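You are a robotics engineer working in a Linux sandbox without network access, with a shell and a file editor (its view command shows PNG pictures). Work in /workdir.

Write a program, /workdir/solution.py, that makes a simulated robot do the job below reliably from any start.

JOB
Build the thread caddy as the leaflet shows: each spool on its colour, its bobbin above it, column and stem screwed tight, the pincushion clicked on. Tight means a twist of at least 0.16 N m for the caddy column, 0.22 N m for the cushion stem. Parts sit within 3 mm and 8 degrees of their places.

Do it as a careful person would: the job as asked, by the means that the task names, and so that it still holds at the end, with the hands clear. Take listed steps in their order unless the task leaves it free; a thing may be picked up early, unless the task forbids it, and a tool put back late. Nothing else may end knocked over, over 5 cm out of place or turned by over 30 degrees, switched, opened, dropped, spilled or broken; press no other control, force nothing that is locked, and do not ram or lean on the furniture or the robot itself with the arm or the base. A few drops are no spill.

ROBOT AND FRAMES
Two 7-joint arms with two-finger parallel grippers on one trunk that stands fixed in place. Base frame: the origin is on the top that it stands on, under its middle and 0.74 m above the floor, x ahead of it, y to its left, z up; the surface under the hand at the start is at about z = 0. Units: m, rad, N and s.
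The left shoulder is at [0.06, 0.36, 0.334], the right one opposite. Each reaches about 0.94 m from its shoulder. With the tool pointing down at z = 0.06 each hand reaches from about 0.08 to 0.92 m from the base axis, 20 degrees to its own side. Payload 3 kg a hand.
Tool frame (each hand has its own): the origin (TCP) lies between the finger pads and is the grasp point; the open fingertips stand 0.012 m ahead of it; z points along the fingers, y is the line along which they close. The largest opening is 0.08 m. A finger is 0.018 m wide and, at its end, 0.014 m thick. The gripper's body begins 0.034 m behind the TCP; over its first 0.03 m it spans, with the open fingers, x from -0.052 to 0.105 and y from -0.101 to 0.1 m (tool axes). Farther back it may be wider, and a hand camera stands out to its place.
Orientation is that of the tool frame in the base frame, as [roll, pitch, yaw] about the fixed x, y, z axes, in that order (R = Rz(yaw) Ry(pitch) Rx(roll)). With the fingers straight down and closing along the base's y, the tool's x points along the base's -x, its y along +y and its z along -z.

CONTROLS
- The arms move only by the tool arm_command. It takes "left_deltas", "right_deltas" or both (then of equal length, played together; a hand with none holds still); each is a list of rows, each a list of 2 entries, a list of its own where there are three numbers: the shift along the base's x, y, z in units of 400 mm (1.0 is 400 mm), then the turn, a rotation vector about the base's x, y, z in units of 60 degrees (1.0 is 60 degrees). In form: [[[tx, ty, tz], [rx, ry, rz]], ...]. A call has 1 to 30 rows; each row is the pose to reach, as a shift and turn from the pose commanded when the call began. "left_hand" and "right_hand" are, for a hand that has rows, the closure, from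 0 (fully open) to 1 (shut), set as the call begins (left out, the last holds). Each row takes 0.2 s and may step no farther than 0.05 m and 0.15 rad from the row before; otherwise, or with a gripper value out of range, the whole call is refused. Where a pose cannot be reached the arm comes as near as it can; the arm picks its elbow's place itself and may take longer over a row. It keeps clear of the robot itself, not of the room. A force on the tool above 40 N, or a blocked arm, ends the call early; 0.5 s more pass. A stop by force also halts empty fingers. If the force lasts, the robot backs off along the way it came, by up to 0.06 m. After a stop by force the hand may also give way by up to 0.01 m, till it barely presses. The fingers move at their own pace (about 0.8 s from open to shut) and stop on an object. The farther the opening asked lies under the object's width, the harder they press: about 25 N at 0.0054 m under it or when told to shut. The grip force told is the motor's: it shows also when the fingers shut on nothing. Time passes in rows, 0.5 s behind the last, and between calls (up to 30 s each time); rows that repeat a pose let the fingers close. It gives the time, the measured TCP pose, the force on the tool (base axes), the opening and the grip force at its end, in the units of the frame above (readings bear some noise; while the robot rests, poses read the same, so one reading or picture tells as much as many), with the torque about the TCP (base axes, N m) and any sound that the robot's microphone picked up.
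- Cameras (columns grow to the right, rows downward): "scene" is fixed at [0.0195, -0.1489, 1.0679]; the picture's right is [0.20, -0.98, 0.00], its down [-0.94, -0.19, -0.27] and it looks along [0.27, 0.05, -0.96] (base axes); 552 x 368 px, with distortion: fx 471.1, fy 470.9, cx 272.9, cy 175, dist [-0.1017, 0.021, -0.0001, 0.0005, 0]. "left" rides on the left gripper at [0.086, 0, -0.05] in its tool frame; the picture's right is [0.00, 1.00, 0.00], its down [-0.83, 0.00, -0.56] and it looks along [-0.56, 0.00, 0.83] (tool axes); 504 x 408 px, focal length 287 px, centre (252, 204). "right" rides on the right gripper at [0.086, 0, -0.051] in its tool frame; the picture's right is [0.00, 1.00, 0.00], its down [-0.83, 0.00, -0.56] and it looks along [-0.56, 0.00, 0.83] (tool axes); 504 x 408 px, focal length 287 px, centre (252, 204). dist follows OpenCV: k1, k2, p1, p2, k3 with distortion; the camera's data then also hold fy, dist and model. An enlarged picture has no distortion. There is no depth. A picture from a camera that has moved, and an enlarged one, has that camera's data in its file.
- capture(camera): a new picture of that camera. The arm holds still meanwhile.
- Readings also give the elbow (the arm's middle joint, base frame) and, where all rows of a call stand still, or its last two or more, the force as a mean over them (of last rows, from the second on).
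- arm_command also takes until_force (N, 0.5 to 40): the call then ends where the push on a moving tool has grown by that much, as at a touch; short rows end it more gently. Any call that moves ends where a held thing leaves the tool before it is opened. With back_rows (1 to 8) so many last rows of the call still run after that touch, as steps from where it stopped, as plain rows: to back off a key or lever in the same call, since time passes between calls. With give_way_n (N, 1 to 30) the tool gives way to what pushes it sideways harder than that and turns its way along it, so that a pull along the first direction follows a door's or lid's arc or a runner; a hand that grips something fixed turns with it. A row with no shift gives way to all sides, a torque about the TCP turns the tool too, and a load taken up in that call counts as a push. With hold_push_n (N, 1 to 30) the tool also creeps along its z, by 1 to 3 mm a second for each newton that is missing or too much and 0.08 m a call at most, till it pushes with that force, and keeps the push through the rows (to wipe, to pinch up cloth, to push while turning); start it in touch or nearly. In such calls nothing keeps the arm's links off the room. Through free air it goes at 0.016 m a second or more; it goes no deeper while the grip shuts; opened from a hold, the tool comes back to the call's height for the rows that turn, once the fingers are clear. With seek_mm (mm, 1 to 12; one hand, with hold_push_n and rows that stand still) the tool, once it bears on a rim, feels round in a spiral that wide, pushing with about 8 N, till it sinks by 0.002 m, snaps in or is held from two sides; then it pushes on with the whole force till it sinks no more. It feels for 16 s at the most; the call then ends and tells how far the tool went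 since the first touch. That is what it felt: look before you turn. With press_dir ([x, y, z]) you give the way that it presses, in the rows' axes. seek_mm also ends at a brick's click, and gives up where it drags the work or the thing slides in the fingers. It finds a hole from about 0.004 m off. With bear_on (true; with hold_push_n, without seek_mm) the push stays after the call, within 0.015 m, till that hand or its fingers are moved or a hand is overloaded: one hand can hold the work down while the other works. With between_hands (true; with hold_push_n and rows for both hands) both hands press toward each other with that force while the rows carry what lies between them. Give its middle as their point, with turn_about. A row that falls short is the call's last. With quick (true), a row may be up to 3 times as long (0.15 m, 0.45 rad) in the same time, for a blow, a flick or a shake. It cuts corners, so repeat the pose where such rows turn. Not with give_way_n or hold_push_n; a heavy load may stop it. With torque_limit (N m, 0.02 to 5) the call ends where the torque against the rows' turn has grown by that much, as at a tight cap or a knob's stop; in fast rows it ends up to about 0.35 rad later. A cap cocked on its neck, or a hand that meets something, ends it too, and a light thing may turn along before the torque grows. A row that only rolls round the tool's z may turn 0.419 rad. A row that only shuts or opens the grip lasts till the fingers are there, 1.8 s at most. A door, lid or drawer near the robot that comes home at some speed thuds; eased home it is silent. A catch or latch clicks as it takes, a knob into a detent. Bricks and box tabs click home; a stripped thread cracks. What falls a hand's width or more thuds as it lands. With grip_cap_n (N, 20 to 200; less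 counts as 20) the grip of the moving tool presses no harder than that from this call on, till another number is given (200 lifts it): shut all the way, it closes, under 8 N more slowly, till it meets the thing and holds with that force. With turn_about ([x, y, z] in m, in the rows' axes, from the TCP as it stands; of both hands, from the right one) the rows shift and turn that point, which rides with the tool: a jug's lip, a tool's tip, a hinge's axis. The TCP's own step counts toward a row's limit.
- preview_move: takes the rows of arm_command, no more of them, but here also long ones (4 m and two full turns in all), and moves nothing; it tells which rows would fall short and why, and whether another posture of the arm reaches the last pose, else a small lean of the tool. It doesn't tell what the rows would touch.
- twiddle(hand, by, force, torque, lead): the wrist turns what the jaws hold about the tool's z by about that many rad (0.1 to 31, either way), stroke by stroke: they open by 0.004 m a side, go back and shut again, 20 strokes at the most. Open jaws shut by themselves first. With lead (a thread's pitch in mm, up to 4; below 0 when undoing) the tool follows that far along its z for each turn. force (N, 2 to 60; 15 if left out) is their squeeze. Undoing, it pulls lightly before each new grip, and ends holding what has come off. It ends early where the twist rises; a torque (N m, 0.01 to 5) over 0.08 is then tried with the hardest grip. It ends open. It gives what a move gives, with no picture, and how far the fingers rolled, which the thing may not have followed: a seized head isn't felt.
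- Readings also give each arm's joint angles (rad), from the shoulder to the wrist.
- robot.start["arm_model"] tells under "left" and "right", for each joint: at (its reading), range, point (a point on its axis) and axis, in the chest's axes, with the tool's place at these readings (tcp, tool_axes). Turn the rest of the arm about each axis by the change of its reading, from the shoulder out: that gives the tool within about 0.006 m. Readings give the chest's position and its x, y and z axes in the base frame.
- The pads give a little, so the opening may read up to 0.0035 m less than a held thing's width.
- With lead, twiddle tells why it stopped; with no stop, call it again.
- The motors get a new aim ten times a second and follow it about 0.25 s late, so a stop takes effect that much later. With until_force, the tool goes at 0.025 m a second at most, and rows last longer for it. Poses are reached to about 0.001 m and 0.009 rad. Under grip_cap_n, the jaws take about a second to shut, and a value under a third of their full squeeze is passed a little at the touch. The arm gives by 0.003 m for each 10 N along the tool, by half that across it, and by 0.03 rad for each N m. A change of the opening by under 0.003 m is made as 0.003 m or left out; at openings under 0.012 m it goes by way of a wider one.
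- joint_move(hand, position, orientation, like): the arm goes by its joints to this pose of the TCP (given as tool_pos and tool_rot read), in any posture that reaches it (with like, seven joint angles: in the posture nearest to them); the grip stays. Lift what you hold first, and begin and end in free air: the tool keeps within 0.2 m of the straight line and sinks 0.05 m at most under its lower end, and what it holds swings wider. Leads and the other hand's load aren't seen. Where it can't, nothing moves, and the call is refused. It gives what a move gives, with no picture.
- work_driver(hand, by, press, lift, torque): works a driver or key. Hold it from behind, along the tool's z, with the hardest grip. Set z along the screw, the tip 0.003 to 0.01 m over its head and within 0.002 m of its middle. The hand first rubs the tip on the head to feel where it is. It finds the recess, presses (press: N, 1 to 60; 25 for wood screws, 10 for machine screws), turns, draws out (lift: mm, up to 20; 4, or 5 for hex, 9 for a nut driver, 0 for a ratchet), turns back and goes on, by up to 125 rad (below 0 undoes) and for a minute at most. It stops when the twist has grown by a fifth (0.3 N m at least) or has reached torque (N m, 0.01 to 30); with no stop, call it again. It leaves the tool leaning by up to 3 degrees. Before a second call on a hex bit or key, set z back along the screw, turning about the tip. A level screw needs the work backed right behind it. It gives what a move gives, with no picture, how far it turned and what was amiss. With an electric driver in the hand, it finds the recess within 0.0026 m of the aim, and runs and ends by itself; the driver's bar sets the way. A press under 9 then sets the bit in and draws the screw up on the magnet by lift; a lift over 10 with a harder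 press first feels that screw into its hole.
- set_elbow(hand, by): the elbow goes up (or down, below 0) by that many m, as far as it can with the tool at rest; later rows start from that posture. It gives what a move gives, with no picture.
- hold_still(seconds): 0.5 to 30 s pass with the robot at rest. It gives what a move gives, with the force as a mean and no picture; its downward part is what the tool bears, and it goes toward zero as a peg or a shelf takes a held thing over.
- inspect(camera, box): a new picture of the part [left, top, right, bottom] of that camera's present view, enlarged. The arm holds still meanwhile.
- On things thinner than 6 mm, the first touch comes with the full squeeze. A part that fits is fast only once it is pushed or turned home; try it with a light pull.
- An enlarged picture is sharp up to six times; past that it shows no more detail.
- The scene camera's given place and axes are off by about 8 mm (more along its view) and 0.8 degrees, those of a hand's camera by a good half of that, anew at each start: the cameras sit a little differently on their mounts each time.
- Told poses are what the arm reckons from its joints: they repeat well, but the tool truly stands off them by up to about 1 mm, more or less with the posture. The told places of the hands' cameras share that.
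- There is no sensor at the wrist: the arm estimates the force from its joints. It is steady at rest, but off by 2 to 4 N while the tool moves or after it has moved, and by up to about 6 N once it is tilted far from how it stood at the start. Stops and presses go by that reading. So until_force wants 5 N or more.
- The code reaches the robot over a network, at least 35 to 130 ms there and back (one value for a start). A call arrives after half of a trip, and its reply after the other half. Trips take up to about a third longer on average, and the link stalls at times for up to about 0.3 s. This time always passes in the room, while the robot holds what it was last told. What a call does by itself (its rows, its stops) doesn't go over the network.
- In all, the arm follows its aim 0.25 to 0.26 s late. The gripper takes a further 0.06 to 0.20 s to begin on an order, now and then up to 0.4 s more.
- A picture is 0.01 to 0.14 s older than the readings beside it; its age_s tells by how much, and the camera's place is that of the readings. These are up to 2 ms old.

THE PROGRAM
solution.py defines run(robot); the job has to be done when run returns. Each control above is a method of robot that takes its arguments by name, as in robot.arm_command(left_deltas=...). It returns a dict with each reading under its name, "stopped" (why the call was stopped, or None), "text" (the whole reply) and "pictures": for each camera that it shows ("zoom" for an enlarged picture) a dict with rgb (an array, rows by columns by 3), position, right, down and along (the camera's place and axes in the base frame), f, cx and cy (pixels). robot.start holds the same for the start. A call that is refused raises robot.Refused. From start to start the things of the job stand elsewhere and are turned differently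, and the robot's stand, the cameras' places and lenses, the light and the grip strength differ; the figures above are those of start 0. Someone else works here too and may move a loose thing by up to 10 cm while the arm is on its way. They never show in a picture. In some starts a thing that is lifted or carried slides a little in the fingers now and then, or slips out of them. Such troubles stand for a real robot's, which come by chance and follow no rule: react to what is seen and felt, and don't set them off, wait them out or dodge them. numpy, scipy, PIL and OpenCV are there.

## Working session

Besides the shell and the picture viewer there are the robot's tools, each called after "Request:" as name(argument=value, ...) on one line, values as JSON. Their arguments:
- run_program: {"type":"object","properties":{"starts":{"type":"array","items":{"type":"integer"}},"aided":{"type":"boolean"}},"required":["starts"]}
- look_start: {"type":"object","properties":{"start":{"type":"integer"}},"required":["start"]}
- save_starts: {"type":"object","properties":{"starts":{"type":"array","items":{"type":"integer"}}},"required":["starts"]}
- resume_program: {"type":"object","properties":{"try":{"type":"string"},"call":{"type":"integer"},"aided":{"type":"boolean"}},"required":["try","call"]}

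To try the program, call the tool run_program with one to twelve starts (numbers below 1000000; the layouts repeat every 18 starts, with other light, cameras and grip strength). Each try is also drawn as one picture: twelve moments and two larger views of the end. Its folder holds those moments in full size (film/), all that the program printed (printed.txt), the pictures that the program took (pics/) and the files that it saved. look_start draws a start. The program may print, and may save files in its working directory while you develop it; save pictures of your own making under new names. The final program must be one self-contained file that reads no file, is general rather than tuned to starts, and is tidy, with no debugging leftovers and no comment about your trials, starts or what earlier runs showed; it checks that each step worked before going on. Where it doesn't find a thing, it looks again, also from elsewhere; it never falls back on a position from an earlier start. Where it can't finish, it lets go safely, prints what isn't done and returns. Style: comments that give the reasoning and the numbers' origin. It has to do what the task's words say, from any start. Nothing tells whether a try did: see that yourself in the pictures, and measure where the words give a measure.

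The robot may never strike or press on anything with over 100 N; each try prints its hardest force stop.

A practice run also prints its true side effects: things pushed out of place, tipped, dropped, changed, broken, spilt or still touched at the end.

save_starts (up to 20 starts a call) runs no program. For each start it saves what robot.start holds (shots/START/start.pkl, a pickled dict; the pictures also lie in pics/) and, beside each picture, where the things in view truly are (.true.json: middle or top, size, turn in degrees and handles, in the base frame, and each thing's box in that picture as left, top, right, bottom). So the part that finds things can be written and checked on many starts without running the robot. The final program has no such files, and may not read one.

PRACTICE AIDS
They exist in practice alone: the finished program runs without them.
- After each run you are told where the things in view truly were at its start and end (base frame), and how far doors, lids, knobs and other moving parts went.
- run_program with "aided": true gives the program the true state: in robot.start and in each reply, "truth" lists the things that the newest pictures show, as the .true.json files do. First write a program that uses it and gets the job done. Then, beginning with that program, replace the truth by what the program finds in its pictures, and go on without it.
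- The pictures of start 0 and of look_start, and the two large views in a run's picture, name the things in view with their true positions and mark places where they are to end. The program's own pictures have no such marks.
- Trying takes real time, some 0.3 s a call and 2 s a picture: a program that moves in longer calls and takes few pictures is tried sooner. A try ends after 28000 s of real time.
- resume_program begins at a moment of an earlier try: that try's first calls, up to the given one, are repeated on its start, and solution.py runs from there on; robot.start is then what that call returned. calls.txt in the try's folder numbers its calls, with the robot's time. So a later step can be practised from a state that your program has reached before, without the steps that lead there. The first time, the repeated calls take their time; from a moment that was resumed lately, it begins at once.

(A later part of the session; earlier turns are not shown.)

```bash
cd /workdir; cat src/00_head.py src/10_shapes.py
```

```text
"""Builds the thread caddy in the leaflet's order: column, five spools, their
bobbins, tier, stem, three spools, their bobbins, pincushion.

All parts are turned shapes, so one tool measures them all: the edges of a
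part's model are fitted to an enlarged picture of a hand camera. A held part and
the pin that it goes on are measured by the same camera from the same place, so
the errors of the camera's mount and of the arm's reckoning cancel.
"""
import copy
import itertools
from dataclasses import dataclass

import cv2
import numpy as np
from scipy.optimize import least_squares, linear_sum_assignment
from scipy.spatial.distance import cdist
from scipy.spatial.transform import Rotation

MM = 0.001
X, Y, Z = np.eye(3)
CORNERS = np.array(list(itertools.product((0, 1), repeat=3)))
HANDS = ("left", "right")


# ---------------------------------------------------------------- geometry

def spin(axis, angle):
    """Rotation matrix about a unit axis; one for each angle if given many."""
    k = np.cross(np.eye(3), axis)
    a = np.asarray(angle, float)[..., None, None]
    return np.eye(3) + np.sin(a) * k + (1 - np.cos(a)) * (k @ k)


def turn(vector):
    return Rotation.from_rotvec(vector).as_matrix()


def rotvec(matrix):
    return Rotation.from_matrix(matrix).as_rotvec()


def apply(matrix, vector):
    return (matrix @ np.asarray(vector)[..., None])[..., 0]


def flip(matrix):
    return np.swapaxes(matrix, -1, -2)


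def dot(a, b):
    return (a * b).sum(-1)


def norm(v):
    return np.linalg.norm(v, axis=-1)


def unit(v):
    return v / np.maximum(norm(v), 1e-12)[..., None]


def wrap(angle):
    return (angle + np.pi) % (2 * np.pi) - np.pi


def bearing(v):
    return np.arctan2(v[1], v[0])


def toward(angle):
    return np.array([np.cos(angle), np.sin(angle), 0.0])


def at_height(point, z):
    return np.array([point[0], point[1], z])


def shortest_turn(a, b):
    """The least rotation that takes unit vector a to unit vector b."""
    axis = np.cross(a, b)
    if norm(axis) < 1e-9:
        axis = np.cross(a, X if abs(a[0]) < 0.9 else Y)
    return spin(unit(axis), np.arccos(np.clip(a @ b, -1, 1)))


class Pose:
    """A place p and axes R (columns); a * b is b as seen from a's parent frame."""

    def __init__(self, p, R=None):
        self.p = np.array(p, float)
        self.R = np.eye(3) if R is None else np.array(R, float)

    def __mul__(self, other):
        return Pose(self.p + self.R @ other.p, self.R @ other.R)

    def __call__(self, points):
        return np.asarray(points) @ self.R.T + self.p

    def inverse(self):
        return Pose(-self.R.T @ self.p, self.R.T)

    def local(self, points):
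        return (np.asarray(points) - self.p) @ self.R

    def shifted(self, by):
        return Pose(self.p + by, self.R)

    def nudged(self, six):
        """Shifted and turned about its own origin, in the parent's axes."""
        return Pose(self.p + six[:3], turn(six[3:]) @ self.R)

    @property
    def axis(self):
        return self.R[:, 2]

    @property
    def lean(self):
        return np.arccos(np.clip(self.R[2, 2], -1, 1))


def hand_axes(heading, pitch=0.0):
    """Fingers down, the hand camera facing the heading; a positive pitch tips
    the fingers that way too, which lowers the camera."""
    return spin(Z, heading) @ spin(Y, np.pi - pitch)


# ---------------------------------------------------------------- the parts

class Solid:
    """A turned piece. The profile is (radius, height) in mm from the bottom up;
    rings are its sharp edges and colour borders; `at` is its axis in the part."""

    def __init__(self, profile, rings=(), at=(0, 0, 0)):
        self.r, self.h = np.array(profile, float).T * MM
        self.at = np.array(at, float)
        # Other corners of the profile show only where they form the outline.
        closed = np.array([(0, profile[0][1]), *profile, (0, profile[-1][1])], float)
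        faces = np.diff(closed, axis=0)[:, ::-1] * [1, -1]
        self.circles = [(np.array(ring) * MM, None) for ring in rings] + [
            (np.array(corner) * MM, faces[i:i + 2]) for i, corner in enumerate(profile) if i and corner not in rings]

    def edges(self, eye, step):
        """Points and tangents of its rings and of its outline as seen from eye."""
        eye = eye - self.at
        points, tangents = [], []
        for (r, h), faces in self.circles:
            a = np.linspace(0, 2 * np.pi, max(12, int(2 * np.pi * r / step)), endpoint=False)
            if faces is not None:
                facing = faces @ np.array([eye[0] * np.cos(a) + eye[1] * np.sin(a) - r, eye[2] - h + 0 * a])
                a = a[facing[0] * facing[1] < 0]
            points.append(np.c_[r * np.cos(a), r * np.sin(a), h + 0 * a])
            tangents.append(np.c_[-np.sin(a), np.cos(a), 0 * a])
        for r0, h0, r1, h1 in zip(self.r, self.h, self.r[1:], self.h[1:]):
            if h1 - h0 < 2 * MM:
                continue
            # A cone's outline lies where its normal is square to the line of sight.
            cosine = (r0 + (r1 - r0) / (h1 - h0) * (eye[2] - h0)) / max(norm(eye[:2]), 1e-6)
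            if abs(cosine) < 1:
                n = max(1, int(np.hypot(h1 - h0, r1 - r0) / step))
                for a in bearing(eye) + np.arccos(cosine) * np.array([-1, 1]):
                    line = (r1 - r0) * toward(a) + (h1 - h0) * Z
                    points.append(r0 * toward(a) + h0 * Z + np.outer((np.arange(n) + 0.5) / n, line))
                    tangents.append(np.tile(unit(line), (n, 1)))
        return np.vstack(points) + self.at, np.vstack(tangents)

    def hides(self, points, eye, grow):
        """Which points it covers from eye. A line of sight can enter it only
        next to a profile height or where it passes closest to the axis."""
        points = points - self.at
        ray = eye - self.at - points
        rise = np.where(np.abs(ray[:, 2:]) < 1e-6, 1e-6, ray[:, 2:])
        levels = np.r_[self.h - 0.2 * MM, self.h + 0.2 * MM]
        closest = -dot(points[:, :2], ray[:, :2]) / np.maximum(dot(ray[:, :2], ray[:, :2]), 1e-12)
        t = np.clip(np.c_[(levels - points[:, 2:]) / rise, closest], 0.002, 1)
        q = points[:, None] + t[..., None] * ray[:, None]
        inside = norm(q[..., :2]) < np.interp(q[..., 2], self.h, self.r) + grow
        return np.any(inside & (q[..., 2] > self.h[0] + 0.1 * MM) & (q[..., 2] < self.h[-1] - 0.1 * MM), 1)

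    def skin(self, step):
        """Points all over its surface."""
        r, h = np.r_[0, self.r, 0], np.r_[self.h[0], self.h, self.h[-1]]
        profile = np.vstack([np.linspace(a, b, int(norm(b - a) / step) + 1, endpoint=False)
                             for a, b in zip(np.c_[r, h], np.c_[r, h][1:])])
        return np.vstack([circle(r, h, int(2 * np.pi * r / step) + 1) for r, h in profile]) + self.at


class Rim:
    """A tray's rim, 270 by 250 mm, 12 mm high and 6 mm wide."""
    half, h = np.array([0.135, 0.125]), np.array([0.0, 0.012])
    r = half

    def sides(self, step, inset, end):
        points, tangents = [], []
        for axis, sign in itertools.product((0, 1), (-1, 1)):
            along = np.arange(end - self.half[1 - axis], self.half[1 - axis] - end, step)
            points.append(np.outer(along, np.eye(3)[1 - axis]) + sign * (self.half[axis] - inset) * np.eye(3)[axis])
            tangents.append(np.tile(np.eye(3)[1 - axis], (len(along), 1)))
        return np.vstack(points) + self.h[1] * Z, np.vstack(tangents)

    def edges(self, eye, step):
        return self.sides(step, 0, 0.015)

    def hides(self, points, eye, grow):
        return np.zeros(len(points), bool)

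    def skin(self, step):
        return np.vstack([self.sides(step, inset, 0)[0] for inset in (0, 6 * MM)])


def circle(radius, height, n=16):
    a = np.linspace(0, 2 * np.pi, n, endpoint=False)
    return np.c_[radius * np.cos(a), radius * np.sin(a), np.full(n, height)]


def peg(at):
    return Solid([(2.5, 0), (2.5, 66), (1.3, 68)], [(12.5, 0)], at)


def peg_circle(colours, radius, z):
    """The pegs go round anticlockwise in this order, the first at the part's -x."""
    return {c: radius * toward(np.pi + 2 * np.pi * i / len(colours)) + z * Z for i, c in enumerate(colours)}


# Sizes were measured by triangulation with calibrated hand cameras. The order
# of the colours is the leaflet's, and so is blue above red.
BASE_TOP, COLUMN_TOP, TIER_TOP, HUB_TOP, CAP_TOP = 0.022, 0.088, 0.010, 0.026, 0.078
PEG_LENGTH, SPOOL_LENGTH = 0.068, 0.050
LOWER = peg_circle(("red", "orange", "yellow", "green", "teal"), 0.053, BASE_TOP)
UPPER = peg_circle(("blue", "purple", "pink"), 0.045, TIER_TOP)
COLOURS = (*LOWER, *UPPER)

SHAPES = {
    "spool": [Solid([(14.5, 0), (14.5, 3), (14, 3), (14, 47), (14.5, 47), (14.5, 50)],
                    [(3, 0), (14.5, 0), (14, 3), (14.5, 47), (14.5, 50), (3, 50)])],
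    "bobbin": [Solid([(10.5, 0), (10.5, 12)], [(3, 0), (10.5, 0), (10.5, 12), (3, 12)])],
    "column": [Solid([(15.5, 0), (15.5, 9), (11.7, 16), (13.4, 30), (13.4, 52), (11.7, 74), (15.2, 80),
                      (15.2, 88), (3.9, 88), (3.9, 120), (2.6, 122)],
                     [(15.5, 0), (15.2, 80), (15.2, 88), (3.9, 88), (2.6, 122)])],
    "stem": [Solid([(14, 0), (14, 9), (10.5, 15), (12.3, 26), (12.3, 55), (10.7, 63), (24, 72), (24, 78),
                    (6, 78), (6, 84), (4.2, 86)], [(14, 0), (24, 72), (24, 78), (6, 78), (4.2, 86)])],
    "cushion": [Solid([(23, 0), (23, 9), (24.7, 16), (23.6, 23), (18.5, 30), (11.5, 33), (1, 34)],
                      [(23, 0), (23, 9)])],
    "tier": [Solid([(64, 0), (64, 8), (62, 10), (14, 10), (14, 26)], [(64, 0), (64, 8), (14, 26), (4.25, 26)]),
             *map(peg, UPPER.values())],
    "base": [Solid([(78, 0), (78, 12), (74, 15), (74, 20), (72, 22), (4, 22), (4, 30), (2.8, 31)],
                   [(78, 12), (74, 15), (72, 22), (2.8, 31)]), *map(peg, LOWER.values())],
    "tray": [Rim()],
}
# The height (mm) of the outline by which each is known from above.
FACES = {"spool": 50, "bobbin": 12, "column": 88, "stem": 78, "cushion": 16, "tier": 9, "base": 21, "tray": 12}
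# Red, green and blue as the hand cameras see each colour, the strongest scaled to 1.
TINTS = {"red": (1, .40, .38), "orange": (1, .60, .34), "yellow": (1, .83, .35), "green": (.70, 1, .58),
         "teal": (.52, 1, .94), "blue": (.55, .67, 1), "purple": (.88, .60, 1), "pink": (1, .66, .70)}


class Part:
    """A thing on the table. It belongs at `seat` on its anchor, over a pin that
    stands `pin` high above that seat."""

    def __init__(self, kind, colour=None, anchor=None, seat=None, pin=None):
        self.kind, self.colour, self.anchor, self.seat, self.pin = kind, colour, anchor, seat, pin
        self.name = f"{colour} {kind}" if colour else kind
        self.solids = SHAPES[kind]
        self.radius, self.length = self.solids[0].r.max(), self.solids[0].h[-1]
        self.face, self.middle = FACES[kind] * MM, self.length / 2 * Z
        self.skin = np.vstack([s.skin(5 * MM) for s in self.solids])
        self.pose = None  # middle of its underside, z along its axis; None while lost or held
        self.fitted = False

    @property
    def home(self):
        return self.anchor.pose * Pose(self.seat)

    def at(self, pose):
        twin = copy.copy(self)
        twin.pose = pose
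        return twin

    def hides(self, points, eye, pose, grow):
        points, eye = pose.local(points), pose.local(eye)
        return np.any([s.hides(points, eye, grow) for s in self.solids], 0)

    def covers(self, point):
        """Whether the point lies over or under it."""
        ends = self.pose(np.outer(np.linspace(0, self.length, 9), Z))
        return norm((ends - point)[:, :2]).min() < self.radius

    def edges(self, pose, eye, step):
        """Its visible edge points and their tangents, in its own axes."""
        points, tangents = map(np.vstack, zip(*[s.edges(pose.local(eye), step) for s in self.solids]))
        seen = ~self.hides(pose(points), eye, pose, -0.15 * MM)
        return points[seen], tangents[seen]


def finger_boxes(gap):
    """The two fingers as boxes (low and high corner) in tool axes: pad, then the wider shank."""
    boxes = []
    for y0, y1, z0, z1, x in ((0, 0.015, -0.008, 0.012, 0.009), (0.008, 0.027, -0.04, -0.007, 0.011)):
        for side in (-1, 1):
            low, high = sorted((side * (gap / 2 + y0), side * (gap / 2 + y1)))
            boxes.append(((-x, low, z0), (x, high, z1)))
    return np.array(boxes)
```

```bash
cd /workdir; cat src/20_view.py src/30_find.py src/40_chain.py
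```

```text
# ---------------------------------------------------------------- measuring in pictures

class View:
    """A picture with the camera's pose, corrected by the hand's calibrated mount."""

    def __init__(self, picture, hand, tool, gap, mount):
        self.rgb, self.hand, self.tool, self.gap = picture["rgb"], hand, tool, gap
        self.f = picture["f"]
        self.centre = np.array([picture["cx"], picture["cy"]]) - 0.5  # pixel i is centred on i + 0.5
        self.size = np.array(self.rgb.shape[1::-1])
        axes = Rotation.from_matrix(np.c_[picture["right"], picture["down"], picture["along"]]).as_matrix()
        self.told = Pose(picture["position"], axes)
        self.set_mount(mount)
        # On a log scale an edge is as strong in shade as in the light.
        self.log = cv2.GaussianBlur(np.log(self.rgb.astype(np.float32) + 25), (0, 0), 1.0)
        self._field = None

    def set_mount(self, mount):
        self.camera = self.told * Pose(mount[:3], turn(mount[3:]))
        self.eye = self.camera.p

    def project(self, points):
        q = self.camera.local(points)
        return self.centre + self.f * q[..., :2] / np.maximum(q[..., 2:], 1e-3)

    def ray(self, pixel):
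        q = (np.asarray(pixel, float) - self.centre) / self.f
        return unit(np.concatenate([q, np.ones_like(q[..., :1])], -1) @ self.camera.R.T)

    def on_level(self, pixel, z):
        ray = self.ray(pixel)
        return self.eye + ray * (z - self.eye[2]) / np.minimum(ray[..., 2:], -1e-3)

    def pixel_size(self, points):
        return np.maximum(self.camera.local(points)[..., 2], 1e-3) / self.f

    def shows(self, points, others=()):
        """Which points lie in the picture and are covered by neither a finger nor one of the others."""
        pixel = self.project(points)
        seen = np.all((pixel > 4) & (pixel < self.size - 5), -1) & (self.camera.local(points)[..., 2] > 0.02)
        eye = self.tool.local(self.eye)
        ray = self.tool.local(points) - eye + 1e-9
        for low, high in finger_boxes(self.gap):
            a, b = (low - 1.5 * MM - eye) / ray, (high + 1.5 * MM - eye) / ray
            enter, leave = np.minimum(a, b).max(-1), np.maximum(a, b).min(-1)
            seen &= (enter > leave) | (enter > 1)
        for other in others:
            seen[seen] = ~other.hides(points[seen], self.eye, other.pose, 0.8 * MM)
        return seen

    def colours(self, points):
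        return sample(self.rgb, self.project(points)).astype(float)

    @property
    def field(self):
        if self._field is None:
            self._field = edge_field(self.log)
        return self._field


def sample(image, pixels):
    """Bilinear samples at an array of pixel places (column, row) of any shape."""
    flat = np.asarray(pixels, np.float32).reshape(-1, 2)
    rows = np.pad(flat, ((0, 64 - len(flat) % 64), (0, 0))).reshape(-1, 64, 2)
    out = cv2.remap(image, rows, None, cv2.INTER_LINEAR, borderMode=cv2.BORDER_REPLICATE)
    return out.reshape(-1, *image.shape[2:])[:len(flat)].reshape(*np.shape(pixels)[:-1], *image.shape[2:])


def edge_field(log):
    """Each pixel's edge direction as a doubled angle, of length 1 at a clear edge
    and 0 on a plain face. Texture averages out in it and contrast does not count."""
    gx, gy = (cv2.Sobel(log, -1, *order, ksize=3, scale=1 / 8) for order in ((1, 0), (0, 1)))
    xx, xy, yy = dot(gx, gx), dot(gx, gy), dot(gy, gy)
    return np.dstack([xx - yy, 2 * xy]) / (xx + yy + 0.025 ** 2)[..., None]


def doubled(normals):
    return np.stack([normals[..., 0] ** 2 - normals[..., 1] ** 2, 2 * normals[..., 0] * normals[..., 1]], -1)


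def outline(view, part, pose, others=()):
    """The part's edges that the view shows: points in the part, pixels, normals in the picture."""
    step = max(1.0 * MM, 3 * view.pixel_size(pose.p))
    points, tangents = part.edges(pose, view.eye, step)
    seen = view.shows(pose(points), others)
    points, tangents = points[seen], tangents[seen]
    pixels = view.project(pose(points))
    along = unit(view.project(pose(points + 0.1 * MM * tangents)) - pixels)
    return points, pixels, along[:, ::-1] * [1, -1]


def agreement(view, part, pose, others=()):
    """How well the picture's edges bear out this pose: near 0 by chance, 0.5 to 0.9 if right."""
    _, pixels, normals = outline(view, part, pose, others)
    return dot(sample(view.field, pixels), doubled(normals)).mean() if len(pixels) >= 12 else 0.0


def slide(view, part, pose, reach, others=()):
    """The pose shifted across the view, by up to reach, to where the edges agree best."""
    points, pixels, normals = outline(view, part, pose, others)
    if len(pixels) < 12:
        return pose
    middle = pose(points.mean(0))
    size = view.pixel_size(middle)
    n = int(min(reach / size, 150)) + 1
    low = np.floor(pixels.min(0)).astype(int)
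    cell = np.round(pixels).astype(int) - low
    stencil = np.zeros((*(cell.max(0)[::-1] + 1), 2), np.float32)
    np.add.at(stencil, (cell[:, 1], cell[:, 0]), doubled(normals))
    field = np.pad(view.field, ((n, n + 1), (n, n + 1), (0, 0)))
    field = field[low[1]:low[1] + len(stencil) + 2 * n, low[0]:low[0] + stencil.shape[1] + 2 * n]
    score = cv2.GaussianBlur(cv2.matchTemplate(field, stencil, cv2.TM_CCORR), (0, 0), max(1.0, 0.3 * MM / size))
    best = np.array(np.unravel_index(score.argmax(), score.shape))[::-1] - n
    return pose.shifted(view.camera.R[:, :2] @ best * size)


def match(view, part, pose, window, others=()):
    """For each model point the nearest clear edge along its normal, within the window (m)."""
    points, pixels, normals = outline(view, part, pose, others)
    if not len(points):
        return points, pixels, normals
    reach = max(2.0, window / view.pixel_size(pose(points.mean(0))))
    offsets = np.arange(-np.ceil(reach) - 1, np.ceil(reach) + 1.1, 0.5)
    across = pixels[:, None] + offsets[:, None] * normals[:, None]
    along = normals[:, None, ::-1] * [1, -1]
    profile = sum(sample(view.log, across + k * along) for k in (-1, 0, 1)) / 3
    slope = norm(profile[:, 2:] - profile[:, :-2])
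    before, here, after = slope[:, :-2], slope[:, 1:-1], slope[:, 2:]
    offsets = offsets[2:-2]
    merit = (here >= before) * (here > after) * here / (here + 0.04) * np.exp(-0.7 * (offsets / reach) ** 2)
    row, best = np.arange(len(points)), merit.argmax(1)
    a, b, c = before[row, best], here[row, best], after[row, best]
    found = offsets[best] + 0.25 * (a - c) / np.minimum(a - 2 * b + c, -1e-9)
    good = merit[row, best] > 0.22
    return points[good], (pixels + found[:, None] * normals)[good], normals[good]


def misses(view, pose, matches):
    """Distances (m) between the model's edges and the picture's."""
    points, pixels, normals = matches
    return dot(view.project(pose(points)) - pixels, normals) * view.pixel_size(pose(points))


def fit(views, part, guess, spread, others=(), prior=None, axes=np.eye(3), window=1.5 * MM):
    """Refines a pose until the model's edges lie on the pictures'. spread gives,
    in the given axes, how far each shift and turn may be expected from prior."""
    prior = prior or guess
    scale = np.kron(np.eye(2), axes) * np.asarray(spread)
    pose = guess
    for width in np.geomspace(window, 0.4 * MM, 5):
        found = [match(v, part, pose, width, others) for v in views]
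        count = sum(len(m[0]) for m in found)
        if count < 10:
            break
        for _ in range(3):
            error = np.concatenate([misses(v, pose, m) for v, m in zip(views, found)])
            slopes = np.array([np.concatenate([misses(v, pose.nudged(1e-5 * e), m) for v, m in zip(views, found)])
                               - error for e in np.eye(6)]).T / 1e-5
            # Neighbouring points err alike, so all together count as 30 of 0.1 mm each.
            weight = 30 / count / (0.1 * MM) ** 2 / (1 + (error / (0.3 * width)) ** 2) ** 2
            off = np.r_[pose.p - prior.p, rotvec(pose.R @ prior.R.T)]
            J = slopes @ scale
            normal = J.T @ (weight[:, None] * J) + np.eye(6)
            pose = prior.nudged(scale @ np.linalg.solve(normal, J.T @ (weight * (slopes @ off - error))))
    return pose


# ---------------------------------------------------------------- finding things

def search(view, part, rests, count):
    """Hints (score, pose) where the part may rest in one of these attitudes. The
    picture is laid flat on the level of the part's top outline, where that outline
    has the same shape everywhere, and is correlated with it."""
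    level = rests[0].p[2] + (part.face if rests[0].lean < 0.1 else 0.0)
    height = view.eye[2] - level
    size = max(0.5 * MM, 0.9 * height / view.f, part.radius / 45)
    corners = view.on_level(CORNERS[:4, 1:] * view.size, level)[:, :2]
    low = np.maximum(corners.min(0), view.eye[:2] - 1.4 * height)
    shape = ((np.minimum(corners.max(0), view.eye[:2] + 1.4 * height) - low) / size).astype(int)
    if shape.min() < 8:
        return []
    lens = np.array([[view.f, 0, view.centre[0]], [0, view.f, view.centre[1]], [0, 0, 1]])
    warp = lens @ view.camera.R.T @ np.c_[size * X, size * Y, np.r_[low, level] - view.eye]
    smooth = cv2.GaussianBlur(view.log, (0, 0), max(0.1, 0.5 * size * view.f / height - 0.4))
    flat = cv2.warpPerspective(smooth, warp, tuple(shape), flags=cv2.INTER_LINEAR | cv2.WARP_INVERSE_MAP,
                               borderValue=(np.nan,) * 3)
    field, scores = np.nan_to_num(edge_field(flat)), []
    for rest in rests:
        points, tangents = part.edges(rest, 10 * Z, size / 2)
        on_level = np.abs(rest(points)[:, 2] - level) < 3.5 * MM
        points, tangents = rest(points[on_level])[:, :2], unit((tangents[on_level] @ rest.R.T)[:, :2])
        n = int(np.abs(points).max() / size) + 2
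        cell = np.round(points / size).astype(int) + n
        stencil = np.zeros((2 * n + 1, 2 * n + 1, 2), np.float32)
        np.add.at(stencil, (cell[:, 1], cell[:, 0]), -doubled(tangents) / len(points))
        scores.append(cv2.matchTemplate(np.pad(field, ((n, n), (n, n), (0, 0))), stencil, cv2.TM_CCORR))
    best, which = np.max(scores, 0), np.argmax(scores, 0)
    apart = np.ones((int(part.radius / size) | 1,) * 2)
    peaks = np.argwhere((best == cv2.dilate(best, apart)) & (best > 0.2))
    peaks = peaks[np.argsort(-best[tuple(peaks.T)])[:count]]
    return [(best[i, j], rests[which[i, j]].shifted(np.r_[low + size * np.array([j, i]), 0])) for i, j in peaks]


def support(views, part, pose, others):
    """The agreement of the better half of the views that show enough of the part."""
    scores = np.array([agreement(v, part, pose, others) for v in views])
    scores = np.sort(scores[scores != 0])[::-1]
    return scores[:len(scores) // 2 + 1].mean() if len(scores) else 0.0


def find(views, part, rests, others, count=1):
    """The best borne-out poses (support, pose) of things of this shape, clear of the others."""
    clusters = []
    for score, pose in sorted((h for v in views for h in search(v, part, rests, 2 * count + 4)), key=lambda h: -h[0]):
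        if not any(o.covers(pose(part.middle)) for o in others):
            near = [c for c in clusters if norm(c[1].p - pose.p) < part.radius / 2]
            if near:
                near[0][0] += score
            else:
                clusters.append([score, pose])
    found = []
    for _, pose in sorted(clusters, key=lambda c: -c[0])[:count + 5]:
        showing = [v for v in views if v.shows(pose(part.middle)[None])[0]]
        near = [o for o in others if norm(o.pose.p - pose.p) < 0.2]
        pose = fit(showing, part, pose, [4 * MM, 4 * MM, 2 * MM, 0, 0, 0.15], near, window=3 * MM)
        found.append((support(showing, part, pose, near), pose))
    found.sort(key=lambda f: -f[0])
    distinct = [f for i, f in enumerate(found) if all(norm(f[1].p - g[1].p) > part.radius for g in found[:i])]
    return distinct[:count]


def upright(yaws=(0,), z=0.002):
    return [Pose(z * Z, spin(Z, yaw)) for yaw in yaws]


def tint(views, points, normals, others=()):
    """The median colour at points of a surface, from the views that face them
    well enough, scaled so that brightness drops out."""
    rgb = [np.zeros((0, 3))]
    for view in views:
        facing = points[dot(unit(view.eye - points), normals) > 0.3]
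        rgb.append(view.colours(facing[view.shows(facing, others)]))
    rgb = np.vstack(rgb)
    return np.median(rgb / (rgb.max(1, keepdims=True) + 1), 0) if len(rgb) else np.full(3, np.nan)


def thread_tint(views, part, pose, others):
    """A bobbin's ends have its colour; a spool shows it only on its side."""
    if part.kind == "bobbin":
        points = np.vstack([circle(6.7 * MM, h) for h in (0, part.length)])
        normals = np.repeat([-Z, Z], len(points) // 2, 0)
    else:
        points = np.vstack([circle(14 * MM, h * MM) for h in (16, 22, 28, 34)])
        normals = unit(points * [1, 1, 0])
    return tint(views, pose(points), normals @ pose.R.T, others)


def unlike(tints, colours):
    """A table of how unlike each tint is to each colour. Sheen whitens a thread
    by its angle to the camera, so the hue counts for more than the saturation."""
    def code(rgb):
        chroma = np.asarray(rgb) @ np.array([[1, 0], [-0.5, 0.866], [-0.5, -0.866]])
        return np.c_[unit(chroma), norm(chroma)]
    return np.nan_to_num(norm(code(tints)[:, None] - code([TINTS[c] for c in colours])) ** 2, nan=1.0)


def by_dots(views, pose, pegs):
    """A base or tier fits its outline at several turns; the dots' colours tell the right one."""
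    tints = [tint(views, pose(at + circle(8 * MM, 0)), Z) for at in pegs.values()]
    misfit = [np.trace(unlike(np.roll(tints, -k, 0), pegs)) for k in range(len(pegs))]
    return pose * Pose(0 * Z, spin(Z, 2 * np.pi * np.argmin(misfit) / len(pegs)))


def calibrate(views, base):
    """The error of a hand camera's mount, from its pictures of the base: the shift
    and turn for which they all show the base in one place. Also gives that place."""
    sightings = []
    for view in views:
        for score, pose in search(view, base, [Pose(0 * Z, base.pose.R)], 1):
            if score > 0.45 and norm(pose.p - base.pose.p) < 0.04:
                pose = fit([view], base, pose, [0.01, 0.01, 0.01, 0.02, 0.02, 0.05], window=3 * MM)
                if agreement(view, base, pose) > 0.55:
                    sightings.append((view, match(view, base, pose, 0.5 * MM)))

    def errors(x):
        # A view is good to a thousandth of its distance; the task gives the mounts' errors as 5 mm and 0.5 degrees.
        pose = base.pose.nudged(np.r_[x[6:9], 0, 0, x[9]])
        for view, _ in sightings:
            view.set_mount(x[:6])
        seen = [misses(view, pose, m) * np.sqrt(6 / len(m[0])) / (0.001 * norm(view.told.p - base.pose.p))
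                for view, m in sightings]
        return np.concatenate([*seen, x[:3] / (5 * MM), x[3:6] / 0.009, [pose.p[2] / (0.5 * MM)]])

    x = least_squares(errors, np.zeros(10), x_scale=1e-3).x
    for view in views:
        view.set_mount(x[:6])
    return x[:6], base.pose.nudged(np.r_[x[6:9], 0, 0, x[9]])


# ---------------------------------------------------------------- the arms' shape and reach

def angle_about(axis, a, b):
    return np.arctan2(dot(np.cross(a, b), axis), dot(a, b) - dot(a, axis) * dot(b, axis))


def two_turns(k1, k2, a, b, branch):
    """Angles for which spin(k1) spin(k2) a = b (Paden and Kahan's second problem)."""
    c, n = k1 @ k2, np.cross(k1, k2)
    u = (dot(b, k1) - c * dot(a, k2)) / (1 - c * c)
    v = (dot(a, k2) - c * dot(b, k1)) / (1 - c * c)
    w = branch * np.sqrt((dot(a, a) - u * u - v * v - 2 * u * v * c) / (n @ n))
    between = u[..., None] * k1 + v[..., None] * k2 + w[..., None] * n
    return angle_about(k1, between, b), angle_about(k2, a, between)


class Chain:
    """An arm's kinematics, from the joint axes that robot.start tells."""

    def __init__(self, start, hand):
        model, chest = start["arm_model"][hand], np.array(start["chest position"])
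        self.at = np.array(model["at"])
        self.low, self.high = np.array(model["range"]).T
        self.points, self.axes = np.array(model["point"]) + chest, unit(np.array(model["axis"]))
        self.tool = Pose(model["tcp"] + chest, Rotation.from_matrix(np.array(model["tool_axes"]).T).as_matrix())
        self.shoulder = self.points[1]

    def forward(self, q):
        """TCP, tool axes and joint points for one posture or many."""
        R, t, joints = np.eye(3), np.zeros(q.shape[:-1] + (3,)), []
        for i in range(7):
            joints.append(apply(R, self.points[i]) + t)
            R = R @ spin(self.axes[i], q[..., i] - self.at[i])
            t = joints[-1] - apply(R, self.points[i])
        return apply(R, self.tool.p) + t, R @ self.tool.R, np.stack(joints, -2)

    def pose(self, q):
        return Pose(*self.forward(q)[:2])

    def postures(self, pose):
        """All postures for a tool pose. Once the last joint is chosen, the wrist's
        place fixes the elbow angle and the other joints follow in closed form."""
        last, wrist_branch, shoulder_branch = (
            g.ravel() for g in np.meshgrid(np.linspace(self.low[6], self.high[6], 200), [1, -1], [1, -1]))
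        S, E, W, F = self.points[[1, 3, 5, 6]]
        k = self.axes
        R7 = pose.R @ self.tool.R.T
        R6 = R7 @ spin(k[6], self.at[6] - last)
        wrist = pose.p + R7 @ (F - self.tool.p) + apply(R6, W - F)
        a, b = S - E, W - E
        bend = angle_about(k[3], a, b)
        with np.errstate(invalid="ignore"):
            d4 = np.sign(bend) * np.arccos((a @ a + b @ b - norm(wrist - S) ** 2) / (2 * norm(a) * norm(b))) - bend
            R4 = spin(k[3], d4)
            d5, d6 = two_turns(k[4], k[5], apply(flip(R6), S - wrist), apply(flip(R4), a) - b, wrist_branch)
            R3 = R6 @ flip(R4 @ spin(k[4], d5) @ spin(k[5], d6))
            d1, d2 = two_turns(k[0], k[1], k[2], apply(R3, k[2]), shoulder_branch)
            d3 = angle_about(k[2], k[3], apply(flip(spin(k[0], d1) @ spin(k[1], d2)) @ R3, k[3]))
        middle = (self.low + self.high) / 2
        q = middle + wrap(np.c_[d1, d2, d3, d4, d5, d6, last - self.at[6]] + self.at - middle)
        return q[self.slack(q) > 0.06]

    def slack(self, q):
        return np.minimum(q - self.low, self.high - q).min(-1)

    def strain(self, q):
        """0 for a relaxed posture: elbow up, wrist not rolled over, joints off their stops."""
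        near_stop = np.clip(0.3 - np.minimum(q - self.low, self.high - q), 0, None)
        return 0.5 * q[..., 2] ** 2 + 0.2 * q[..., 4] ** 2 + 40 * (near_stop ** 2).sum(-1)

    def follow(self, q, pose):
        """The posture for the pose that is nearest to q; None if the arm would have to swing round."""
        postures = self.postures(pose)
        apart = norm(postures - q)
        return postures[apart.argmin()] if len(postures) and apart.min() < 1.2 else None

    def balls(self, q):
        """Upper arm, forearm and wrist as a row of balls (x, y, z, radius)."""
        _, R, joints = self.forward(q)
        S, knuckle, E, W, F = joints[[1, 2, 3, 5, 6]]
        limbs = ((S, knuckle, 0.07, 5), (E, W, 0.07, 7), (W, F - 0.11 * R[:, 2], 0.06, 2),
                 (F - 0.06 * R[:, 2], F, 0.05, 1))
        return np.vstack([np.c_[np.linspace(a, b, n), np.full(n, r)] for a, b, r, n in limbs])


# The hand in tool axes, measured in side views: palm, the box on its back,
# the camera, the camera's bar and the wrist's flange with its handle.
HAND_BOXES = np.array([[(-0.020, -0.101, -0.105), (0.020, 0.101, -0.034)],
                       [(-0.052, -0.016, -0.085), (-0.020, 0.016, -0.045)],
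                       [(0.072, -0.020, -0.085), (0.108, 0.020, -0.050)],
                       [(0.020, -0.008, -0.100), (0.080, 0.008, -0.064)],
                       [(-0.070, -0.105, -0.160), (0.070, 0.105, -0.105)]])


def hand_boxes(gap):
    return np.vstack([HAND_BOXES, finger_boxes(gap)])


def lowest(tool, boxes):
    return (tool.p[2] + np.where(CORNERS, boxes[:, 1:], boxes[:, :1]) @ tool.R[2]).min()


def clearance(tool, boxes, balls, floor=0.0):
    """Least distance (up to 5 cm) from boxes in tool axes to the balls and the floor."""
    centres = tool.local(balls[:, :3])
    margin = balls[:, 3:] + 0.05
    near = np.all((centres > boxes[:, 0].min(0) - margin) & (centres < boxes[:, 1].max(0) + margin), 1)
    outside = np.maximum(boxes[:, 0] - centres[near, None], centres[near, None] - boxes[:, 1])
    distance = norm(np.maximum(outside, 0)) + np.minimum(outside.max(-1), 0) - balls[near, 3:]
    return min(0.05, lowest(tool, boxes) - floor, distance.min(initial=1))


def gap_between(a, b):
    """Least distance between two sets of balls."""
    b = b[b[:, 2] + b[:, 3] > (a[:, 2] - a[:, 3]).min() - 0.05]
    return (cdist(a[:, :3], b[:, :3]) - a[:, 3:] - b[:, 3]).min(initial=0.05)


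def as_balls(points, radius=0.0):
    return np.c_[points, np.full(len(points), radius)]
```

```bash
cd /workdir; cat src/50_scene.py src/60_arm.py src/70_plan.py
```

```text
# ---------------------------------------------------------------- what stands on the table

TRAY_FLOOR = 0.004
# The robot's own fixed parts: the camera post with its foot and cross bar, and the arms' pedestals.
POST = np.vstack([as_balls(Solid([(60, 0), (60, 70)]).skin(0.01)),
                  as_balls(np.linspace((-0.1, 0, 0.1), (0.06, 0, 0.1), 9), 0.04),
                  as_balls(np.linspace((-0.01, 0, 0.12), (-0.14, 0, 0.65), 19), 0.045)])
PEDESTAL = np.vstack([as_balls(Solid([(76, 0), (74, 60), (62, 140), (62, 330)]).skin(0.01)),
                      as_balls(np.array(list(itertools.product(np.linspace(-0.15, 0.01, 17), (-0.087, 0.087),
                                                               (0.008, 0.02)))), 0.008),
                      as_balls(np.linspace((-0.1, 0, 0.03), (-0.03, 0, 0.05), 5), 0.07)])
# Room that the hands leave free, in a tray's axes: behind the left one for the leaflet
# (A3, leaning back at 60 degrees), beside the right one for the heap of cloth.
LEAFLET_ROOM = np.array([(0.15 + 0.5 * s + max(0, s - 0.3), y, 0.87 * min(s, 0.3))
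                         for s in np.arange(0, 0.4, 0.012) for y in np.arange(-0.26, 0.35, 0.015)])
CLOTH_ROOM = Solid([(125, 0), (115, 30), (65, 115)], at=(0.105, -0.28, 0)).skin(0.012)


class Scene:
    def __init__(self, shoulders):
        self.base = Part("base")
        column = Part("column", None, self.base, BASE_TOP * Z, 0.009)
        self.tier = Part("tier", None, column, COLUMN_TOP * Z, 0.034)
        stem = Part("stem", None, self.tier, HUB_TOP * Z, 0.008)
        cushion = Part("cushion", None, stem, CAP_TOP * Z, 0.008)

        def threads(anchor, pegs):
            return [Part(kind, colour, anchor, pegs[colour] + z * Z, PEG_LENGTH - z)
                    for kind, z in (("spool", 0), ("bobbin", SPOOL_LENGTH)) for colour in reversed(pegs)]

        self.parts = [column, *threads(self.base, LOWER), self.tier, stem, *threads(self.tier, UPPER), cushion]
        self.trays, self.surveyed = [], False
        self.fixed = np.vstack([POST, *(PEDESTAL + np.r_[s[:2], 0, 0] for s in shoulders)])

    def things(self, but=None):
        return [p for p in (self.base, *self.parts) if p.pose is not None and p is not but]

    def near(self, point, but=None):
        """The things that could cover this point from a camera."""
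        return [p for p in self.things(but) if norm((p.pose.p - point)[:2]) < 0.15 + p.radius]

    def balls(self, but=None):
        return np.vstack([self.fixed, *(as_balls(p.pose(p.skin)) for p in self.things(but) + self.trays)])

    def floor(self, point):
        inside = any(np.all(np.abs(t.pose.local(point)[:2]) < Rim.half) for t in self.trays)
        return TRAY_FLOOR if inside else 0.0

    @property
    def safe_level(self):
        """Hands travel above every loose part, since someone may have moved one."""
        if not self.surveyed:
            return 0.29  # the leaflet is the tallest thing
        return 0.005 + max((p.skin[:, 2].max() for p in self.parts if not p.fitted), default=0.05)

    def shift_caddy(self, anchor, pose):
        """Takes a new measure of one piece of the caddy; the rest goes along."""
        shift = pose.p - anchor.pose.p
        for piece in self.things():
            if piece.fitted or piece is self.base:
                piece.pose = piece.pose.shifted(shift)
        anchor.pose = pose

    def find_base(self, views):
        for view in views:
            for score, pose in search(view, self.base, upright(np.radians(np.arange(0, 72, 6)), 0), 1):
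                pose = fit([view], self.base, pose, [4 * MM, 4 * MM, 0, 0, 0, 0.1], window=3 * MM)
                # Nothing else scores over 0.45; the base itself scores about 0.7.
                if score > 0.55 and agreement(view, self.base, pose) > 0.5:
                    self.base.pose = by_dots([view], pose, LOWER)
                    return

    def find_parts(self, views):
        """Places the parts that are not yet placed and stand upright, the large ones first."""
        for kind in ("tier", "stem", "column", "cushion", "spool", "bobbin"):
            wanted = [p for p in self.parts if p.kind == kind and p.pose is None]
            if not wanted:
                continue
            rests = upright(np.radians(np.arange(0, 120, 8))) if kind == "tier" else upright()
            poses = [pose for score, pose in find(views, wanted[0], rests, self.things(), len(wanted))
                     if score > (0.75 if kind == "cushion" else 0.5)]
            pairs = list(zip(poses, wanted))
            if poses and wanted[0].colour:
                twins = [wanted[0].at(pose) for pose in poses]
                tints = [thread_tint(views, t, t.pose, [o for o in self.things() + twins if o is not t]) for t in twins]
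                chosen = linear_sum_assignment(unlike(tints, [p.colour for p in wanted]))
                pairs = [(poses[i], wanted[j]) for i, j in zip(*chosen)]
            for pose, part in pairs:
                pose = Pose(at_height(pose.p, self.floor(pose.p)), pose.R)
                part.pose = by_dots(views, pose, UPPER) if kind == "tier" else pose

    def find_trays(self, views):
        """The leaflet's print can pass for a tray, but only the trays flank the base."""
        tray, yaw = Part("tray"), bearing(self.base.pose.R[:, 0])
        found = find(views, tray, upright(yaw + np.radians(np.arange(-25, 26, 2.5)), 0), [self.base], 4)
        for side, room in ((1, LEAFLET_ROOM), (-1, CLOTH_ROOM)):
            for score, pose in found:
                ahead, beside, _ = self.base.pose.local(pose.p)
                if score > 0.6 and abs(ahead) < 0.2 and 0.15 < side * beside < 0.45:
                    self.trays.append(tray.at(Pose(at_height(pose.p, 0), pose.R)))
                    self.fixed = np.vstack([self.fixed, as_balls(pose(room), 3 * MM)])
                    break
        self.surveyed = True


# ---------------------------------------------------------------- moving an arm

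class Setback(Exception):
    """A step did not work out; the part is looked for and taken anew."""


CAMERA, CAMERA_AXIS = np.array([0.086, 0, -0.05]), np.array([-0.56, 0, 0.83])  # in tool axes
# Out to its own side and high up, where it is in no picture and in nobody's way.
PARKED = np.array([-1.2, -0.3, 0, 2.2, 0, 1.24, -0.8])
TOUCH = 7  # N; the force reading is off by up to 4 N while the arm moves


class Arm:
    def __init__(self, robot, hand, readings, scene):
        self.robot, self.hand, self.readings, self.scene = robot, hand, readings, scene
        self.chain = Chain(robot.start, hand)
        self.other = None
        self.mount = np.zeros(6)
        self.load = self.hold = None  # the held part, and its pose in tool axes
        self.aim = self.tool  # the pose last commanded, from which rows count

    def call(self, control, **arguments):
        reply = getattr(self.robot, control)(**arguments)
        self.readings.update(reply)
        return reply

    def read(self, name):
        return np.array(self.readings[f"{self.hand}_{name}"], float)

    @property
    def tool(self):
        return Pose(self.read("tool_pos"), Rotation.from_euler("xyz", self.read("tool_rot")).as_matrix())

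    @property
    def q(self):
        return self.read("joint angles")

    @property
    def gap(self):
        return float(self.read("finger_gap"))

    def command(self, rows, **options):
        return self.call("arm_command", **{f"{self.hand}_deltas": rows}, **options)

    def move(self, pose, step=0.025, **options):
        """A straight move. Tells whether it went through without a stop."""
        shift, twist = pose.p - self.aim.p, rotvec(pose.R @ self.aim.R.T)
        n = int(np.clip(np.ceil(max(norm(shift) / step, norm(twist) / 0.08)), 1, 30))
        rows = [[(k / n * shift / 0.4).tolist(), (k / n * twist / (np.pi / 3)).tolist()] for k in range(1, n + 1)]
        stopped = self.command(rows, **options)["stopped"]
        self.aim = self.tool if stopped or norm(pose.p - self.tool.p) > 3 * MM else pose
        return not stopped

    def settle(self, pose):
        """A move ends within a millimetre; the joints' friction decides where. Another try may do better."""
        for _ in range(4):
            if not self.move(pose):
                raise Setback(f"the {self.hand} hand met something")
            if norm((pose.p - self.tool.p)[:2]) < 0.5 * MM:
                break
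            self.aim = Pose(0.5 * (self.aim.p + self.tool.p), self.aim.R)

    def feel(self, pose, step=0.005):
        """Goes toward the pose until it touches something; gives the way that is left."""
        self.move(pose, step, until_force=TOUCH)
        return norm(pose.p - self.tool.p)

    def stay(self, rows, **options):
        return self.command([[[0, 0, 0], [0, 0, 0]]] * rows, **options)

    def set_gap(self, gap):
        self.stay(1, **{f"{self.hand}_hand": float(np.clip(1 - gap / 0.08, 0, 1))})

    def look(self, points=None):
        """The whole picture, or one enlarged round these points."""
        if points is None:
            picture = self.call("capture", camera=self.hand)["pictures"][self.hand]
        else:
            pixels = self.plain_view().project(points)
            size = np.array([504, 408])
            low, high = np.clip(pixels.min(0), 0, size), np.clip(pixels.max(0), 0, size)
            half = size / 2 * np.clip(((high - low + 12) / size).max(), 1 / 6, 1)
            centre = np.clip((low + high) / 2, half, size - half)
            box = np.round(np.r_[centre - half, centre + half]).astype(int).tolist()
            picture = self.call("inspect", camera=self.hand, box=box)["pictures"]["zoom"]
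        return View(picture, self.hand, self.tool, self.gap, self.mount)

    def plain_view(self):
        """The camera as it stands now, for projecting; the picture in it is the first one."""
        first = self.robot.start["pictures"][self.hand]
        start = Pose(self.robot.start[f"{self.hand}_tool_pos"],
                     Rotation.from_euler("xyz", self.robot.start[f"{self.hand}_tool_rot"]).as_matrix())
        view = View(first, self.hand, self.tool, self.gap, np.zeros(6))
        view.told = self.tool * start.inverse() * view.told
        view.set_mount(self.mount)
        return view

    def boxes(self):
        """The hand and its load."""
        boxes = hand_boxes(self.gap)
        return boxes if self.load is None else np.vstack([boxes, load_box(self.load, self.hold)])

    def body(self, q):
        """The whole arm as balls, the hand as a large one."""
        return np.vstack([self.chain.balls(q), [*self.chain.pose(q)((0.02, 0, -0.07)), 0.115]])

    def room(self, q, boxes, balls, floor):
        """The least clearance of the hand and the links in this posture."""
        links = self.chain.balls(q)
        return min(clearance(self.chain.pose(q), boxes, np.vstack([balls, links[:5]]), floor),
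                   gap_between(links[5:], balls), (links[:, 2] - links[:, 3]).min())

    def routes(self, goal):
        """Ways through joint space, the direct one first, then ever higher, then roundabout ones."""
        start = self.q
        yield [start, goal]
        for rise in (0.04, 0.08, 0.14, 0.22):
            ends = [self.chain.follow(q, self.chain.pose(q).shifted(rise * Z)) for q in (start, goal)]
            ends = [q if up is None else up for q, up in zip((start, goal), ends)]
            yield [start, *ends, goal]
        dice = np.random.default_rng(0)
        for spread in np.linspace(0.1, 1.0, 400):
            first, last = ends if dice.random() < 0.5 else (start, goal)
            via = first + dice.random() * (last - first) + spread * dice.normal(size=7)
            yield [start, first, np.clip(via, self.chain.low + 0.1, self.chain.high - 0.1), last, goal]

    def travel(self, goal):
        """Goes to a posture by a way that is clear of everything known."""
        balls = np.vstack([self.scene.balls(), self.other.body(self.other.q)])
        space = self.boxes(), balls, self.scene.safe_level
        margin = min(0.02, self.room(self.q, *space) - 2 * MM, self.room(goal, *space) - 2 * MM)
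        for route in self.routes(goal):
            if all(self.room(q, *space) > margin for q in divide(route, 0.04)):
                # Short hops keep the robot's own path close to the checked one.
                for q in divide(route, 0.8):
                    self.hop(q)
                return
        raise Setback(f"no free way for the {self.hand} arm")

    def hop(self, q):
        pose = self.chain.pose(q)
        try:
            reply = self.call("joint_move", hand=self.hand, position=pose.p.tolist(), like=q.tolist(),
                              orientation=Rotation.from_matrix(pose.R).as_euler("xyz").tolist())
        except self.robot.Refused as refusal:
            raise Setback(f"the {self.hand} arm can't go there: {refusal}") from None
        self.aim = self.tool if reply["stopped"] else pose
        if reply["stopped"]:
            raise Setback(f"the {self.hand} arm was stopped: {reply['stopped']}")

    def park(self):
        if np.abs(self.q - PARKED).max() > 0.2:
            self.travel(PARKED)


def divide(route, step):
    """Postures along a route, at most `step` rad apart; the light last joint may turn thrice as far."""
    for a, b in zip(route, route[1:]):
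        n = int(np.ceil(np.abs((b - a) / [1, 1, 1, 1, 1.5, 1.5, 3]).max() / step - 1e-6))
        yield from (a + (b - a) * k / n for k in range(1, n + 1))


def load_box(part, hold):
    points = hold(part.skin)
    return np.array([[points.min(0), points.max(0)]])


# ---------------------------------------------------------------- choosing grips

HEADINGS = np.radians(np.arange(0, 360, 10))
PITCHES = (0, -0.25, 0.25, -0.5, 0.5, -0.8, 0.8)
WORST = 6.0  # the cost above which an approach is not worth its risk
LOOK_RISE = 0.025  # from this far over its pin a held spool no longer hides the pin's tip
# N m to tighten with: a quarter more than the task asks, for the wrist's estimate is rough.
SCREWS = {"column": 0.20, "stem": 0.28}
# For an upright part: the TCP's height on it, and its width there. The pads reach
# from 12 mm below the TCP to 7 mm above it. The tier is taken by a peg, since the
# palm does not fit between the pegs.
GRIPS = {"spool": (0.045, 0.029), "bobbin": (0.015, 0.021), "column": (0.091, 0.031),
         "stem": (0.078, 0.048), "cushion": (0.017, 0.049), "tier": (0.071, 0.005)}


def opening(part):
    """Open jaws stand this far apart for it: 5 mm of play a side."""
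    return GRIPS[part.kind][1] + 0.010


@dataclass
class Approach:
    """A way straight down to a tool pose, from a posture above it."""
    arm: Arm
    tool: Pose
    above: np.ndarray
    cost: float
    drop: float = 0.0


def obstacles(arm, but=None):
    return np.vstack([arm.scene.balls(but), arm.other.body(PARKED)])


def best_approach(arm, part, tools, travel_boxes, watched, watch_from, limit):
    """The cheapest of these tool poses to come down to with open jaws, or None.
    Costs are for little room, for a strained arm, and for watched points that
    are hidden from the camera when it is watch_from higher."""
    scene, chain, boxes = arm.scene, arm.chain, hand_boxes(opening(part))
    everything, balls = obstacles(arm), obstacles(arm, part)
    near = balls[norm((balls[:, :3] - tools[0].p)[:, :2]) < 0.35]
    others, rated = scene.near(watched[0], part), []
    for tool in tools:
        beside, room = near[near[:, 2] + near[:, 3] > lowest(tool, boxes) - 2 * MM], 1.0
        for rise in np.arange(0, 0.13, 0.012):
            room = min(room, clearance(tool.shifted(rise * Z), boxes, beside, -1))
            if room < 2 * MM:
                break
        else:
            eye = tool(CAMERA) + watch_from * Z
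            hidden = np.any([o.hides(watched, eye, o.pose, MM) for o in others] or [False], 0)
            rated.append((0.008 / room + 2 * hidden.mean(), tool))
    best = None
    for cost, tool in sorted(rated, key=lambda r: r[0]):
        if cost >= limit:
            break
        postures = chain.postures(tool)
        postures = postures[cost + chain.strain(postures) < limit]
        starts = (tool.shifted(rise * Z) for rise in np.arange(watch_from, 0.3, 0.015) if len(postures))
        start = next((s for s in starts if clearance(s, travel_boxes, everything, scene.safe_level) > 0.022), None)
        for q in postures[np.argsort(chain.strain(postures))[:24:8]] if start else ():
            above = chain.follow(q, start)
            if above is not None and min(arm.room(p, boxes[:5], balls, -1) for p in (q, above)) > 2 * MM:
                total = cost + max(chain.strain(q), chain.strain(above))
                if total < limit:
                    best, limit = Approach(arm, tool, above, total), total
                break
    return best


def grips(part, pitch):
    """Sets of tool poses that close square to the part's axis, each with a cost.
    Within a set the part sits alike in the fingers."""
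    def around(point):
        return [Pose(part.pose(point), hand_axes(heading, pitch)) for heading in HEADINGS]

    height = GRIPS[part.kind][0]
    if part.kind == "tier":
        return [(0, [tool]) for at in UPPER.values() for tool in around(at_height(at, height))[::3]]
    if part.kind == "bobbin":
        # The fingertips' lowest corner stays 3 mm up; higher if the palm has to clear the spools.
        tip = 0.012 * np.cos(pitch) + 0.009 * abs(np.sin(pitch))
        return [(cost, around((tip + up) * Z)) for cost, up in ((0, 3 * MM), (0.8, 5.5 * MM), (2, 7.5 * MM))]
    return [(0, around(height * Z))]


def way_to_take(arm, part, tools, limit=WORST):
    watched = part.pose(circle(part.radius, part.face, 8))
    return best_approach(arm, part, tools, hand_boxes(opening(part)), watched, 0.05, limit)


def way_to_put(arm, part, hold, spot=None, limit=WORST):
    """The best approach that brings the part, held like this, home or else upright to a spot."""
    home, pin = (part.home, part.pin) if spot is None else (spot, 0.02)
    if spot is None and part.kind in SCREWS and not in_line(hold):
        return None
    boxes = np.vstack([hand_boxes(opening(part)), load_box(part, hold)])
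    turns = [0] if part.kind == "tier" and spot is None else HEADINGS
    # Where the palm would meet the stem's cap, a spool is let go short of its seat and slides the rest.
    best = None
    for drop in (0, 0.009, 0.018) if part.kind == "spool" and spot is None else (0,):
        tools = [home * Pose(drop * Z, spin(Z, a)) * hold.inverse() for a in turns]
        if lowest(tools[0], boxes[:-1]) > home.p[2] + 1.5 * MM:
            way = best_approach(arm, part, tools, boxes, home(circle(4 * MM, pin, 6)), pin + LOOK_RISE - drop,
                                limit - 100 * drop)
            if way:
                best = Approach(arm, way.tool, way.above, way.cost + 100 * drop, drop)
                limit = best.cost
    return best


def in_line(hold):
    """Whether the wrist's roll would turn the held part about its own axis."""
    return hold.axis[2] < -np.cos(0.03) and norm(hold.p[:2]) < 2 * MM


def best_transfer(arms, part, spot=None, limit=2 * WORST):
    """The cheapest pair of approaches by which one arm takes the part and puts it, or None."""
    best = None
    for pitch, arm in itertools.product(PITCHES, arms):
        for cost, tools in grips(part, pitch):
            cost += 2.5 * pitch ** 2 + (0.5 if pitch else 0)
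            take = cost + 0.3 < limit and way_to_take(arm, part, tools, min(WORST, limit - cost))
            put = take and way_to_put(arm, part, take.tool.inverse() * part.pose, spot,
                                      min(WORST, limit - cost - take.cost))
            if put:
                best, limit = (take, put), cost + take.cost + put.cost
    return best


def free_spots(scene, arms, part):
    """Places to set a part down, in a tray or ahead of the base; those that both arms reach well first."""
    grid = [np.array([x, y, 0]) for x in np.arange(-0.09, 0.1, 0.045) for y in np.arange(-0.09, 0.1, 0.045)]
    points = [p for tray in scene.trays for p in tray.pose(grid)] + list(scene.base.pose(grid + 0.2 * X))
    balls = scene.balls(part)
    points = [p for p in points if (norm((balls[:, :3] - p)[:, :2]) - balls[:, 3]).min() > part.radius + 0.03]
    points.sort(key=lambda p: max(abs(norm((p - arm.chain.shoulder)[:2]) - 0.52) for arm in arms))
    return [Pose(at_height(p, scene.floor(p))) for p in points]


def viewpoint(arm, target, distance, headings):
    """The easiest posture in which the camera is aimed at the target from this far, or None."""
    balls, options = obstacles(arm), []
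    for heading, pitch in itertools.product(headings, (0, -0.25, 0.25, -0.5)):
        axes = hand_axes(heading, pitch)
        tool = Pose(target - axes @ (CAMERA + distance * CAMERA_AXIS), axes)
        postures = arm.chain.postures(tool)
        if len(postures):
            q = postures[arm.chain.strain(postures).argmin()]
            if arm.room(q, arm.boxes(), balls, arm.scene.safe_level) > 0.02:
                options.append((arm.chain.strain(q) + abs(pitch), q))
    return min(options, key=lambda o: o[0])[1] if options else None
```

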